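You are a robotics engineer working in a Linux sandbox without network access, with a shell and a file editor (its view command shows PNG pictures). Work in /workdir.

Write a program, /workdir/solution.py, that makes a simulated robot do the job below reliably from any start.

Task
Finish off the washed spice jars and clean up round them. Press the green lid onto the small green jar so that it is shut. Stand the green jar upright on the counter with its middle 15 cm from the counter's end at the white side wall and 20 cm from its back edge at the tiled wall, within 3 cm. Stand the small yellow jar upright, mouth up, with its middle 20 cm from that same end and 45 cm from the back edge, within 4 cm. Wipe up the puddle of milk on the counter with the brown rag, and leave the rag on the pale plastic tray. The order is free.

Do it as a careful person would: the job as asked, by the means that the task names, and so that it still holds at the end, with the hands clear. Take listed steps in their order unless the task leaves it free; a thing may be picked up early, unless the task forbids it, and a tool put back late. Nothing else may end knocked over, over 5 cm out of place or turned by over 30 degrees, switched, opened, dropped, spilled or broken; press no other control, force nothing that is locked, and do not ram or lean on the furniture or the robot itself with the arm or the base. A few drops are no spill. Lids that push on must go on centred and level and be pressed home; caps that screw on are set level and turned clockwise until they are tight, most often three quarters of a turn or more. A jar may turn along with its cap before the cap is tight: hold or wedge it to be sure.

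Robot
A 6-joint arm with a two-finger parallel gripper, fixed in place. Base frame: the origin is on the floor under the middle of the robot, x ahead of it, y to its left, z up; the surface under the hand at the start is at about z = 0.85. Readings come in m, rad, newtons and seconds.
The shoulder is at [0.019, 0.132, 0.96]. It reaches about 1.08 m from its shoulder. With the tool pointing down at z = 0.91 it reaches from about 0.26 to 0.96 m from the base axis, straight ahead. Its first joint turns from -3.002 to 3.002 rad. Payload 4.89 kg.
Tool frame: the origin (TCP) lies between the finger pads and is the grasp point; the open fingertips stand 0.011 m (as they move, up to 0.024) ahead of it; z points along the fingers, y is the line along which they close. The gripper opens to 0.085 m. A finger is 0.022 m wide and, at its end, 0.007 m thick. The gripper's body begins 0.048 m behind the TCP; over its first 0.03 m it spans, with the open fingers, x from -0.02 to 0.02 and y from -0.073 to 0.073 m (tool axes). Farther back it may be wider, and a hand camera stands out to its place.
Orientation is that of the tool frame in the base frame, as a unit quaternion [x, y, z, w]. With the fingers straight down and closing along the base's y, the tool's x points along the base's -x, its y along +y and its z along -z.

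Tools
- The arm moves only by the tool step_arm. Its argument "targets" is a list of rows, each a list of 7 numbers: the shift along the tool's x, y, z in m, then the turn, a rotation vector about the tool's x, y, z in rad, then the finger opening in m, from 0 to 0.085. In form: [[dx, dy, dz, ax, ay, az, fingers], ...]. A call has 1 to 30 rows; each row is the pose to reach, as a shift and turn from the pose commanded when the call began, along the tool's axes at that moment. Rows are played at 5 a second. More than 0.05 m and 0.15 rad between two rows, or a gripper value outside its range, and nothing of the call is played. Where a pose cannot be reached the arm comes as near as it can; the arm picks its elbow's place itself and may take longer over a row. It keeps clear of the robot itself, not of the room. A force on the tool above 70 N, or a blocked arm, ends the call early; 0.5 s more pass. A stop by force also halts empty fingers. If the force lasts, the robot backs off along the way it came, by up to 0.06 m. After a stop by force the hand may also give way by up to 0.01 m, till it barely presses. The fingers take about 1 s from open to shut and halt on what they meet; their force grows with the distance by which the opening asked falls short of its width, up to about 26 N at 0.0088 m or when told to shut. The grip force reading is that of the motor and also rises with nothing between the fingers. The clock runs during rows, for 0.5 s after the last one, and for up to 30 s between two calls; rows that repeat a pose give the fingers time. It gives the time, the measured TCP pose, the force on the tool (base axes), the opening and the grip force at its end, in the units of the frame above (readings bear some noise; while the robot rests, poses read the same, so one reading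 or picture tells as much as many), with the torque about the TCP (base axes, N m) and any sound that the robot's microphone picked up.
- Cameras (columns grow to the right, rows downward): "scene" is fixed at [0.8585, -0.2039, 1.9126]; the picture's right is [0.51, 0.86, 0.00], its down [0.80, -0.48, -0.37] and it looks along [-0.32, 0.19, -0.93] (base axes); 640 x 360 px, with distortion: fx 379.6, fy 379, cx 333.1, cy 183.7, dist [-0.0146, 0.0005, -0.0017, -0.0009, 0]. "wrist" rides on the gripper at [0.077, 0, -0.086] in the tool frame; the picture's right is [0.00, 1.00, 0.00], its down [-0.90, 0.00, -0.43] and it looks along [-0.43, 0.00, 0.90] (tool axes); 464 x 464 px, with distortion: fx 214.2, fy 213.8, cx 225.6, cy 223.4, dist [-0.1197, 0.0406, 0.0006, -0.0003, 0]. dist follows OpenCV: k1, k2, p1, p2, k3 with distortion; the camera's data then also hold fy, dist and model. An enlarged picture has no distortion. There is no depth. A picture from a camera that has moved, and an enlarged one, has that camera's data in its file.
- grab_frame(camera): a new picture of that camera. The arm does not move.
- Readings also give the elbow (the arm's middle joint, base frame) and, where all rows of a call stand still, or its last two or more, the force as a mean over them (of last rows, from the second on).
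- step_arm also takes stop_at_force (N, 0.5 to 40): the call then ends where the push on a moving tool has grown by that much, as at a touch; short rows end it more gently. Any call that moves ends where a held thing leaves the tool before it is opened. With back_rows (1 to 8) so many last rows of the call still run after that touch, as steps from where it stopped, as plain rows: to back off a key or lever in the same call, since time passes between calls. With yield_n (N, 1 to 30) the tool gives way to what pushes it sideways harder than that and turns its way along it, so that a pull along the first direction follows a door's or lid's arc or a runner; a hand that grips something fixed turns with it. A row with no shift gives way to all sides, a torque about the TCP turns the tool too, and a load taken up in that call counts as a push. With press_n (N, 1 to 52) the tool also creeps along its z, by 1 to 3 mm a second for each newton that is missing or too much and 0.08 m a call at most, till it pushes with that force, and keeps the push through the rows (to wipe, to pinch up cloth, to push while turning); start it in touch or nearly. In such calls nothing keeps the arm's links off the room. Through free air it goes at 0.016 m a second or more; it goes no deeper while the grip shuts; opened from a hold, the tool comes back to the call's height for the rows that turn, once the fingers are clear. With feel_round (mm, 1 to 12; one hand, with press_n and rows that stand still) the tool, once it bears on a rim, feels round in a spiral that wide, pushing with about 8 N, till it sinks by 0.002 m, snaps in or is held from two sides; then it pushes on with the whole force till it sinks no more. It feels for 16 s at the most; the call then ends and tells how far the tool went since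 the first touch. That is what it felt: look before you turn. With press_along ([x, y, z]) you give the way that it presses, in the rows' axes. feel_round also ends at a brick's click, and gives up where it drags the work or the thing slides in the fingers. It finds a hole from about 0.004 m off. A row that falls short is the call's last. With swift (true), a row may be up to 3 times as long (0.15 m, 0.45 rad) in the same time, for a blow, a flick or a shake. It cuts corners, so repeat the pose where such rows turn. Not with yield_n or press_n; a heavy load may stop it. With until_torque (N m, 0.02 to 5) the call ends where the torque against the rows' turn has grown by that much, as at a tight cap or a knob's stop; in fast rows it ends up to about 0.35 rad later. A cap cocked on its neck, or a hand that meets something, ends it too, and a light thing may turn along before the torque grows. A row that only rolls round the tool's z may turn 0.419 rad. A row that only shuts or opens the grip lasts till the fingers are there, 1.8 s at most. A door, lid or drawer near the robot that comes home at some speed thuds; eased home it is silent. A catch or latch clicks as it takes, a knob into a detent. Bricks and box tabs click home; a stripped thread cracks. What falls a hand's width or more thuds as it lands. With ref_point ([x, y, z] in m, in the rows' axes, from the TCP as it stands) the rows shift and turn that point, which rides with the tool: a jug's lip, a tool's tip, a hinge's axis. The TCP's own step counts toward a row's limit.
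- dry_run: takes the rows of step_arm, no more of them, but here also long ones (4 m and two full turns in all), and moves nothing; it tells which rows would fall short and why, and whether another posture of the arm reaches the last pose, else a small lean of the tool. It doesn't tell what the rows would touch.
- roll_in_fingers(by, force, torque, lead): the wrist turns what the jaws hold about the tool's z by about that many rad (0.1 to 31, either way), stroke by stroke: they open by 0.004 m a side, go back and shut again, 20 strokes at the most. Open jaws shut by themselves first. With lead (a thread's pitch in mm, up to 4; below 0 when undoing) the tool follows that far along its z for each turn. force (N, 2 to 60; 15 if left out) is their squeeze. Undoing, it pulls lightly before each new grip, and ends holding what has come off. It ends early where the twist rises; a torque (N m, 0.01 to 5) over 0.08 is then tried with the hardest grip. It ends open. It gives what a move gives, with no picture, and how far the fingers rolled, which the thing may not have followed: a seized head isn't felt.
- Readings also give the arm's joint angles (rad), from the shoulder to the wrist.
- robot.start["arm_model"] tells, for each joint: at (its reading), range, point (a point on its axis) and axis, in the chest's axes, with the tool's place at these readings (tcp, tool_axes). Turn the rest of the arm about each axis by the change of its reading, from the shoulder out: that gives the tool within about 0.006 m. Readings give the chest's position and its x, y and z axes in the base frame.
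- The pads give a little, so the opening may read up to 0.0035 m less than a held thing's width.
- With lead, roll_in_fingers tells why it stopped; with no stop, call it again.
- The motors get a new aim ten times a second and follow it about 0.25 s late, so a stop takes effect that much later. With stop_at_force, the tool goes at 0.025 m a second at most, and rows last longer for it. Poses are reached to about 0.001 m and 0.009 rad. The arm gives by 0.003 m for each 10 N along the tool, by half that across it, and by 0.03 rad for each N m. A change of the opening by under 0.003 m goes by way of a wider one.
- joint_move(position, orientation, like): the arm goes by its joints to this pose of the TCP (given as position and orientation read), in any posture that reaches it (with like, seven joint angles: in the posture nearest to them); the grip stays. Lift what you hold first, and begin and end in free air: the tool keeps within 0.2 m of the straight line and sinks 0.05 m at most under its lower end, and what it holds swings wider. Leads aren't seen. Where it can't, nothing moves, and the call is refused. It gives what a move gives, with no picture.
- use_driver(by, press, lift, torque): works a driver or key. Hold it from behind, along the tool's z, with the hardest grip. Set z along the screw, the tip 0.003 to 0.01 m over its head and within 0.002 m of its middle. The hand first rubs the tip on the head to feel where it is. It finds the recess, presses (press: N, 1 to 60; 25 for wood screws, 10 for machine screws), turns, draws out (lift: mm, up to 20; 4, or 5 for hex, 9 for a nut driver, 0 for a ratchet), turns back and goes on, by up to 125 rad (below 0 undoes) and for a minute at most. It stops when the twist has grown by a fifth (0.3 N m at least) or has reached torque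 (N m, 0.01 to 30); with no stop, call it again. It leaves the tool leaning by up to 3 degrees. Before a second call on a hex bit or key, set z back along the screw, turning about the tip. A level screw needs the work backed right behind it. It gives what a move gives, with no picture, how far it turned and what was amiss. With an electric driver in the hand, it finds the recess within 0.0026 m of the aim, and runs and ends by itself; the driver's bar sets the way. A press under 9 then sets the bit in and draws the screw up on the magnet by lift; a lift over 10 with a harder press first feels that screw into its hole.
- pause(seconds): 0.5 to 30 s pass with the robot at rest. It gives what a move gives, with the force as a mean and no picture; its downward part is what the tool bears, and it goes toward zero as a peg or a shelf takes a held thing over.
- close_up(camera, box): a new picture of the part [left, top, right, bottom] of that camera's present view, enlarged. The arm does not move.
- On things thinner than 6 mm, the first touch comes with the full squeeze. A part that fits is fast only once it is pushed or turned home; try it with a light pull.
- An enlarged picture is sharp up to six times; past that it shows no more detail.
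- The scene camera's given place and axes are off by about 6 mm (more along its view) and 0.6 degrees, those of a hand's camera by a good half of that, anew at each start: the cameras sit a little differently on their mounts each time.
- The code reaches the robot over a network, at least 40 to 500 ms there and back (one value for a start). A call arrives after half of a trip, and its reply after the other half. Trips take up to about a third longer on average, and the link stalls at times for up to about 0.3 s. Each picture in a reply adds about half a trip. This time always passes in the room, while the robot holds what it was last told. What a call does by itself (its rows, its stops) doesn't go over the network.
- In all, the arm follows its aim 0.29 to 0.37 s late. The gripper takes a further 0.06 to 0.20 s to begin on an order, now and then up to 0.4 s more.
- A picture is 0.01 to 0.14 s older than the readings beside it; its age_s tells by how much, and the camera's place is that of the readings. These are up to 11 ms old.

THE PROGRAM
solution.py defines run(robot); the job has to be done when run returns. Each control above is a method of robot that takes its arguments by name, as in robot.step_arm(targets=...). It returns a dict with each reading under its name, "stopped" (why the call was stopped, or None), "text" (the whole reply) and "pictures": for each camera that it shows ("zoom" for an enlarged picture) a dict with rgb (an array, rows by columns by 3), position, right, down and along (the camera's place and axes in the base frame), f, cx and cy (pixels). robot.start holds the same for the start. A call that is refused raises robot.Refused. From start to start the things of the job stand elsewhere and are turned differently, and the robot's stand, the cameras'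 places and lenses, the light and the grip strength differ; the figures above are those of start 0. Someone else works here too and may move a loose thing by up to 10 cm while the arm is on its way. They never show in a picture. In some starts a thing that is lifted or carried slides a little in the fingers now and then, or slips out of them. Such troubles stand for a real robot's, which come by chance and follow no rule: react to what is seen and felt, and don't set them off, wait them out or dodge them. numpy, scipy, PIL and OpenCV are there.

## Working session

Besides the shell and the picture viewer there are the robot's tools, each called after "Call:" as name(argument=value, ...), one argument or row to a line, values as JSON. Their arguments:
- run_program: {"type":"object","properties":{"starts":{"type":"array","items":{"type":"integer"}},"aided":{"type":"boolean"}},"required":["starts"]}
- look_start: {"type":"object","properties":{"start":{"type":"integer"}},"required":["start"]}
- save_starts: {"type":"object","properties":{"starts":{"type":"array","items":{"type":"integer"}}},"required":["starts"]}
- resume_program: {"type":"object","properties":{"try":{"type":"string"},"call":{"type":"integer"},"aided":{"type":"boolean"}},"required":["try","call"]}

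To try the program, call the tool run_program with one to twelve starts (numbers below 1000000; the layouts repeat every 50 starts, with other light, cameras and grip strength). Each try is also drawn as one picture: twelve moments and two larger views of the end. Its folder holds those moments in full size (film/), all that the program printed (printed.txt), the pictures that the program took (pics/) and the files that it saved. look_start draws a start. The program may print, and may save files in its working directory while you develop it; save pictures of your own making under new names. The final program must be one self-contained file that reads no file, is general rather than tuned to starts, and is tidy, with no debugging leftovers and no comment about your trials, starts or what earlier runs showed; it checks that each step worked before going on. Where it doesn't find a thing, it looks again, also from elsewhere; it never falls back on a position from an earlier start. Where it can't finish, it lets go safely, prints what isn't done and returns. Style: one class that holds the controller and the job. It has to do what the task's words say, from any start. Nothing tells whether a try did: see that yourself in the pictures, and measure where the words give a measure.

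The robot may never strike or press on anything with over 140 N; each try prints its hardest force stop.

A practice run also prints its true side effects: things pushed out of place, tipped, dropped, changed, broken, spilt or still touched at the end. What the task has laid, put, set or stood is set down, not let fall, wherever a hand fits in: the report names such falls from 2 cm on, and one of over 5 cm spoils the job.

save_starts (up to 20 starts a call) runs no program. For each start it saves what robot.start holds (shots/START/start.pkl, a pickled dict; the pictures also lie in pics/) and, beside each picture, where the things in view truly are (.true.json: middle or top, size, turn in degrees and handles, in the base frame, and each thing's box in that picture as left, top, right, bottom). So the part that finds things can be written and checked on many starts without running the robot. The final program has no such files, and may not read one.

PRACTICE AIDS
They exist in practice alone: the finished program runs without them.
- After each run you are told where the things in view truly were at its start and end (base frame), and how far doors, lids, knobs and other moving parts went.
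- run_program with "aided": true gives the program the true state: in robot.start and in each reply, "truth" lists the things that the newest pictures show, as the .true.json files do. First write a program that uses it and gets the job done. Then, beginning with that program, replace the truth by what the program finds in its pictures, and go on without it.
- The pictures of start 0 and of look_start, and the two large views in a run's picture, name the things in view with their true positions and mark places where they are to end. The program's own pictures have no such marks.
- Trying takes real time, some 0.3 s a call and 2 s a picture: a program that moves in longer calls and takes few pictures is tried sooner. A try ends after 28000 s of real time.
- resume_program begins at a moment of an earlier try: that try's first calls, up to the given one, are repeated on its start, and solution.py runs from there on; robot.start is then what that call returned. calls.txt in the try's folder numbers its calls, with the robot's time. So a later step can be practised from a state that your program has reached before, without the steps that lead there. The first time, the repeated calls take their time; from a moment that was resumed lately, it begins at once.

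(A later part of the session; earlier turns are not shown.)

View /workdir/view/close_020_0.png

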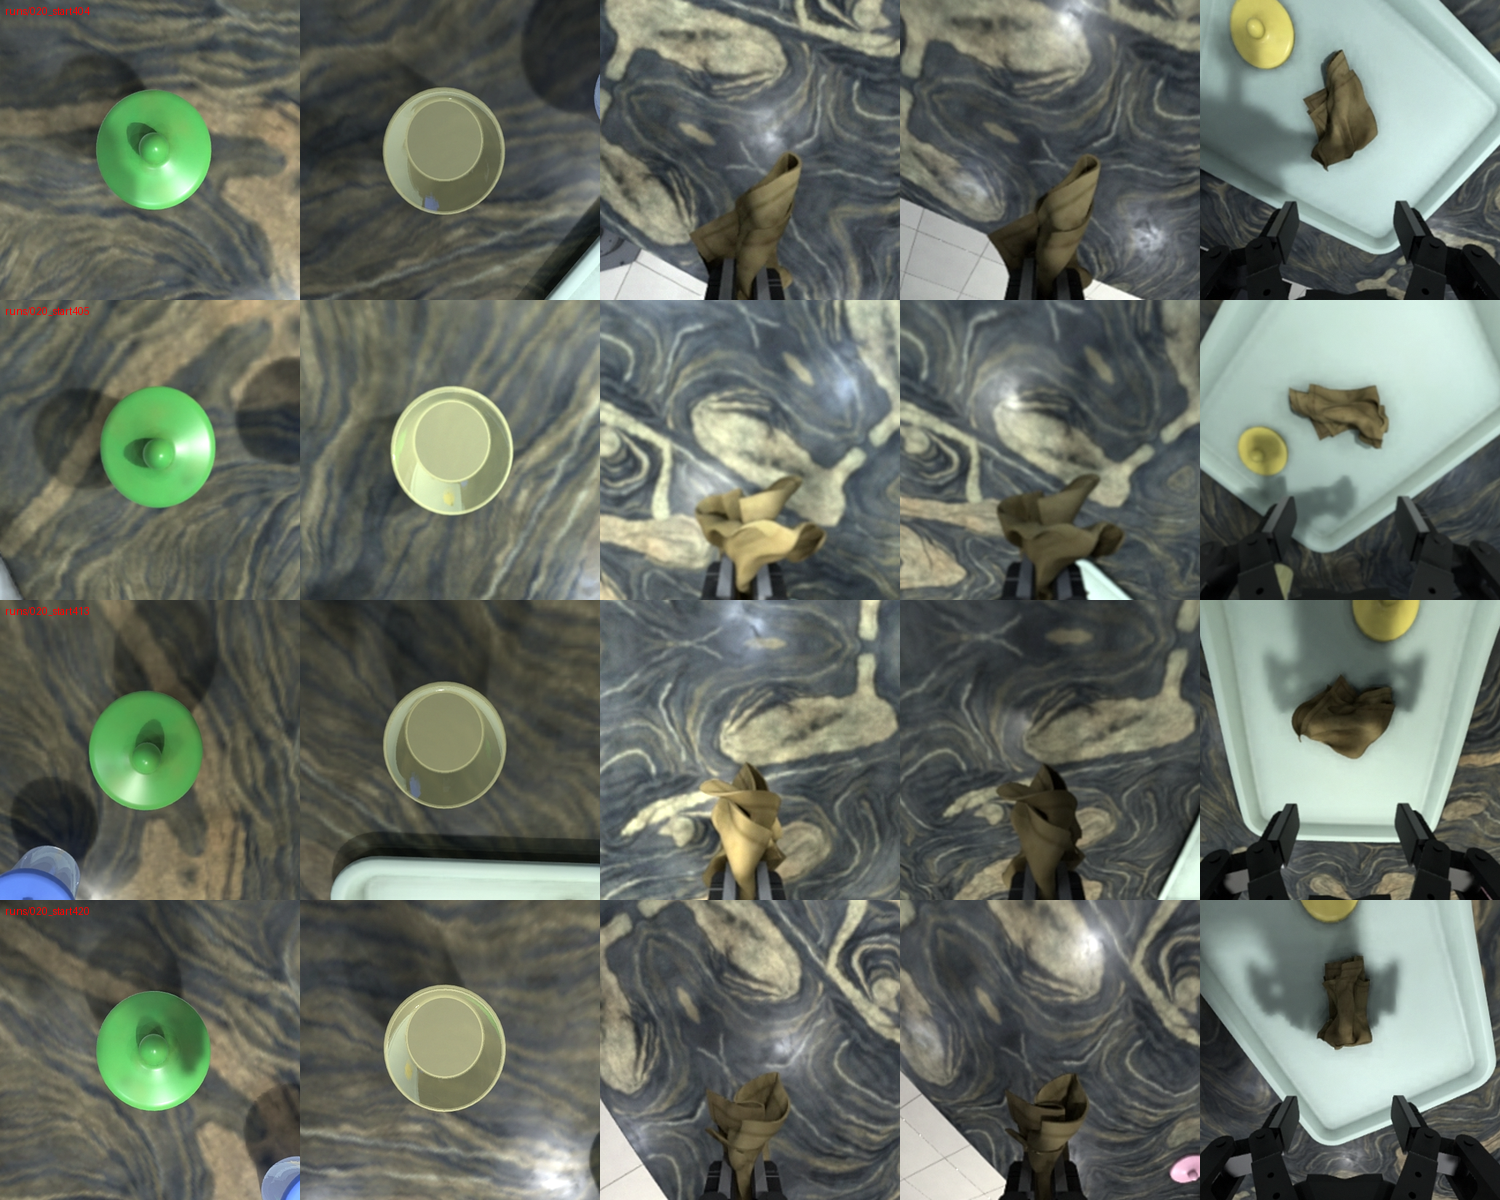

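View /workdir/view/close_020_1.png

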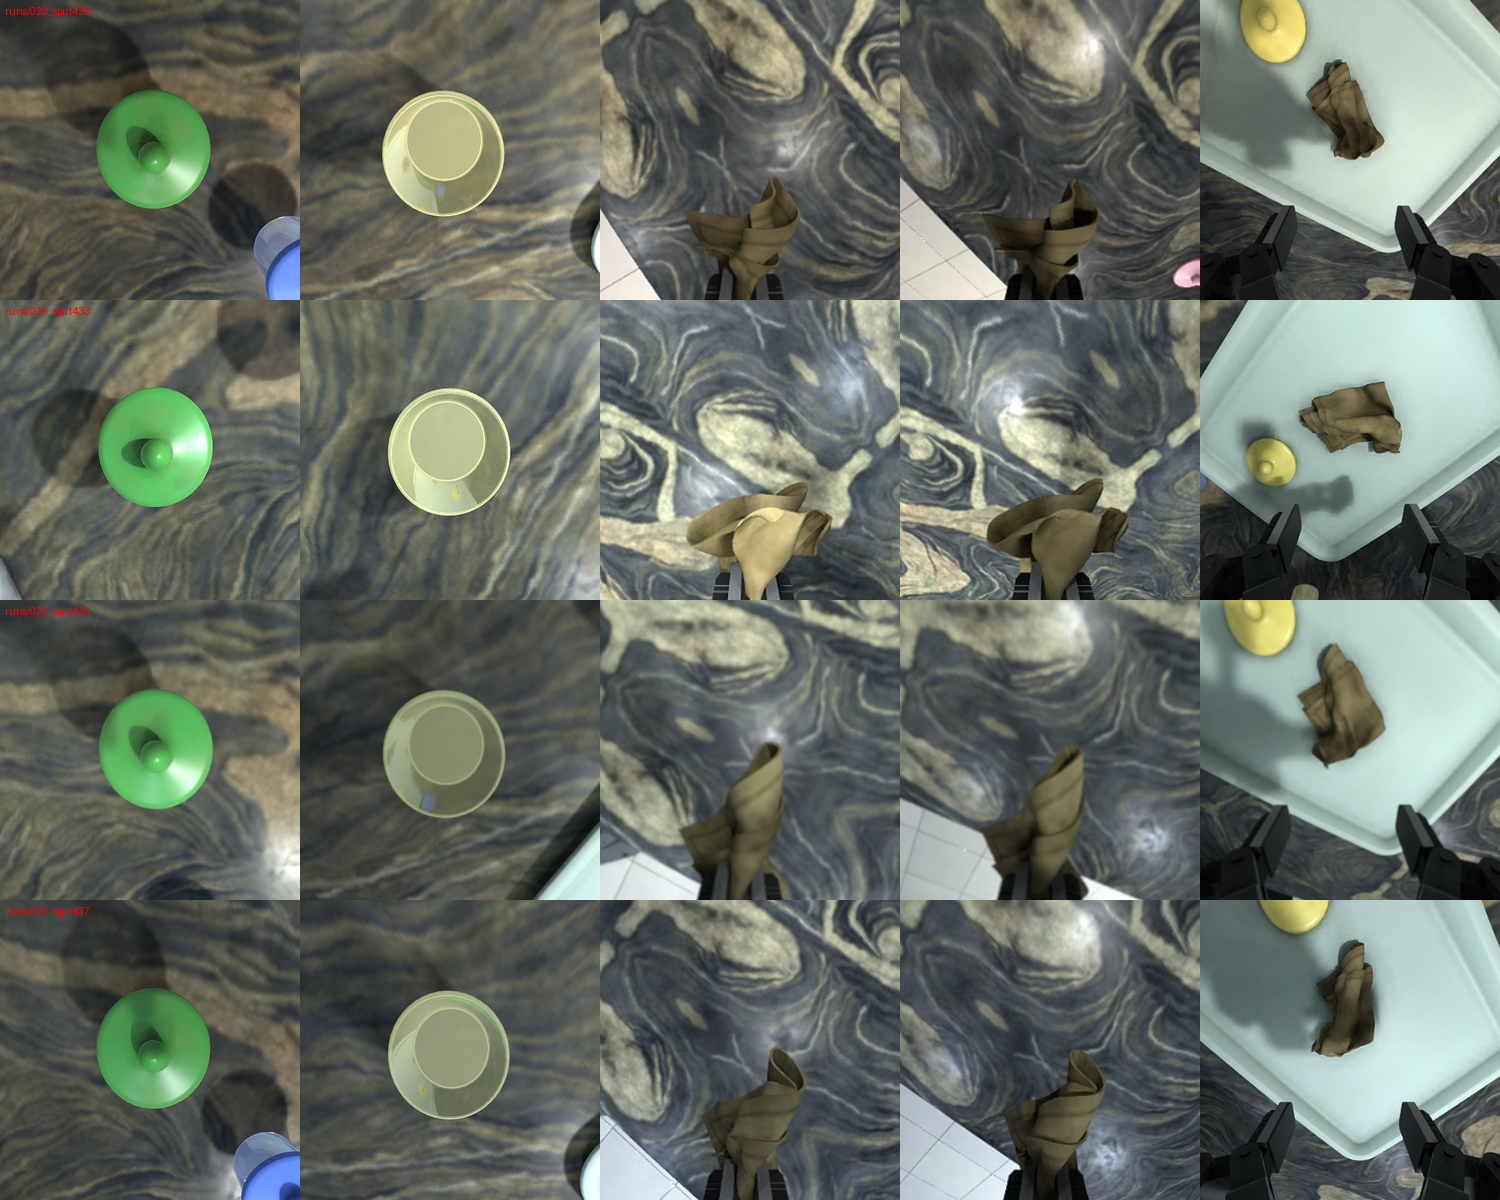

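View /workdir/view/close_020_2.png

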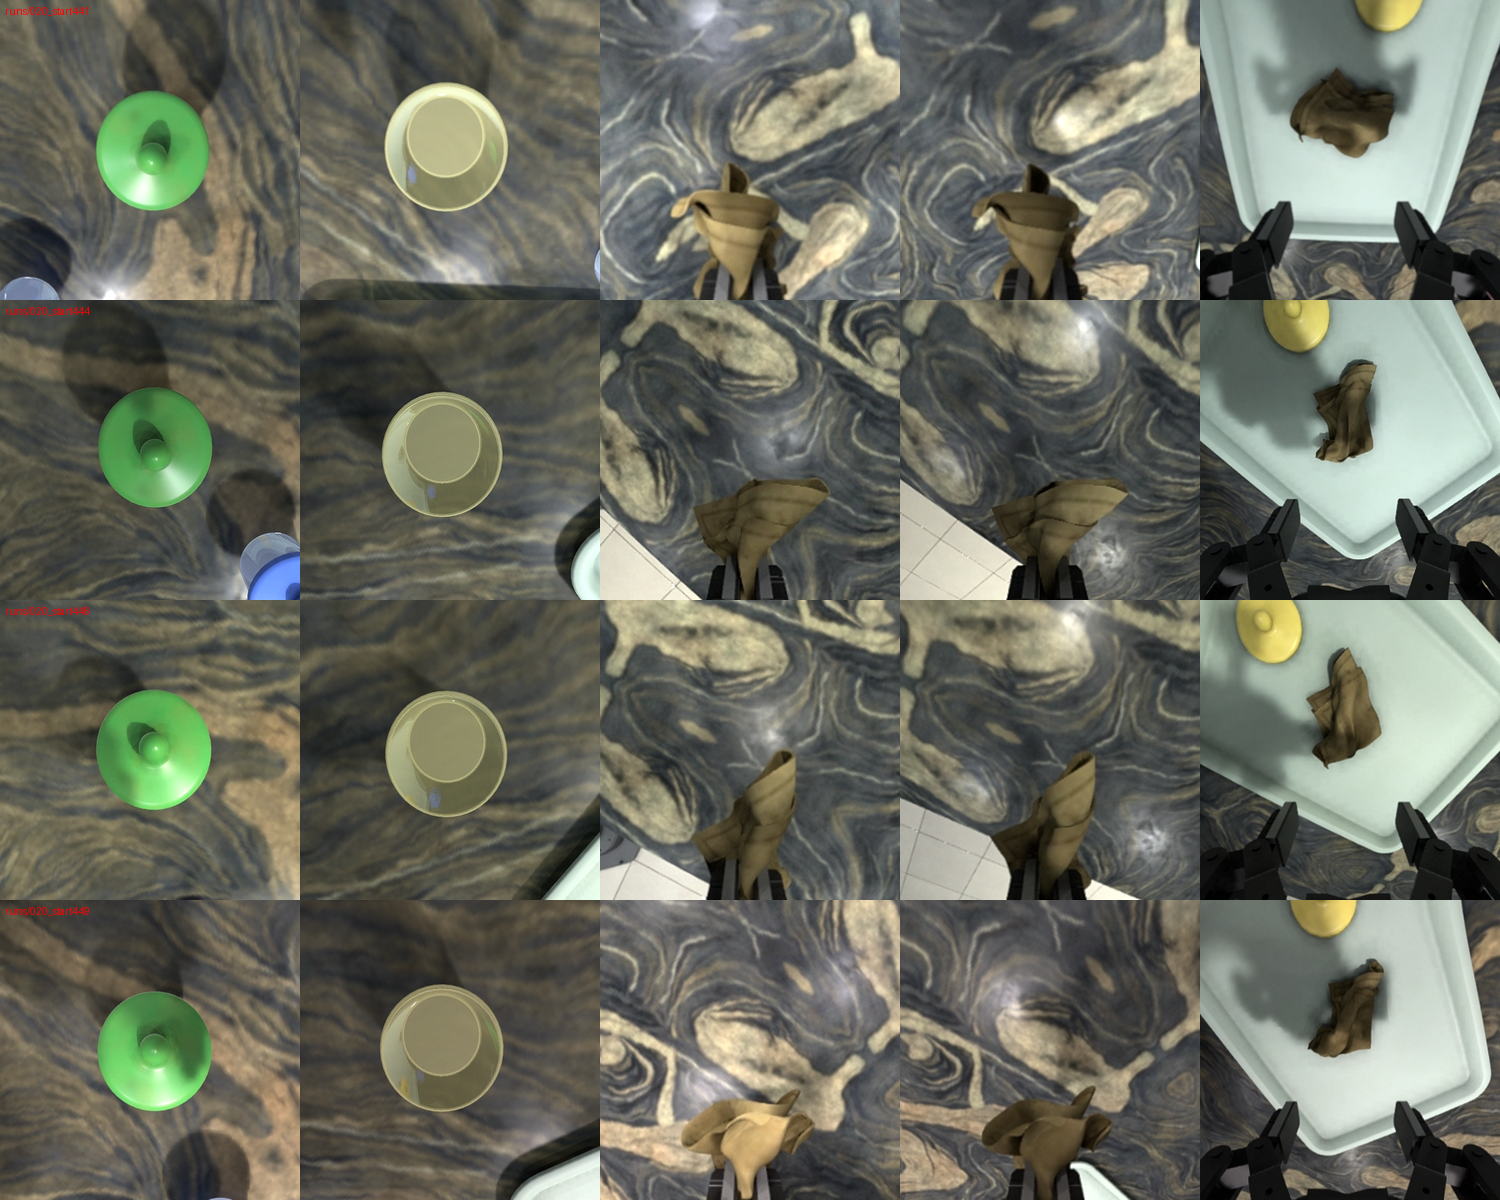

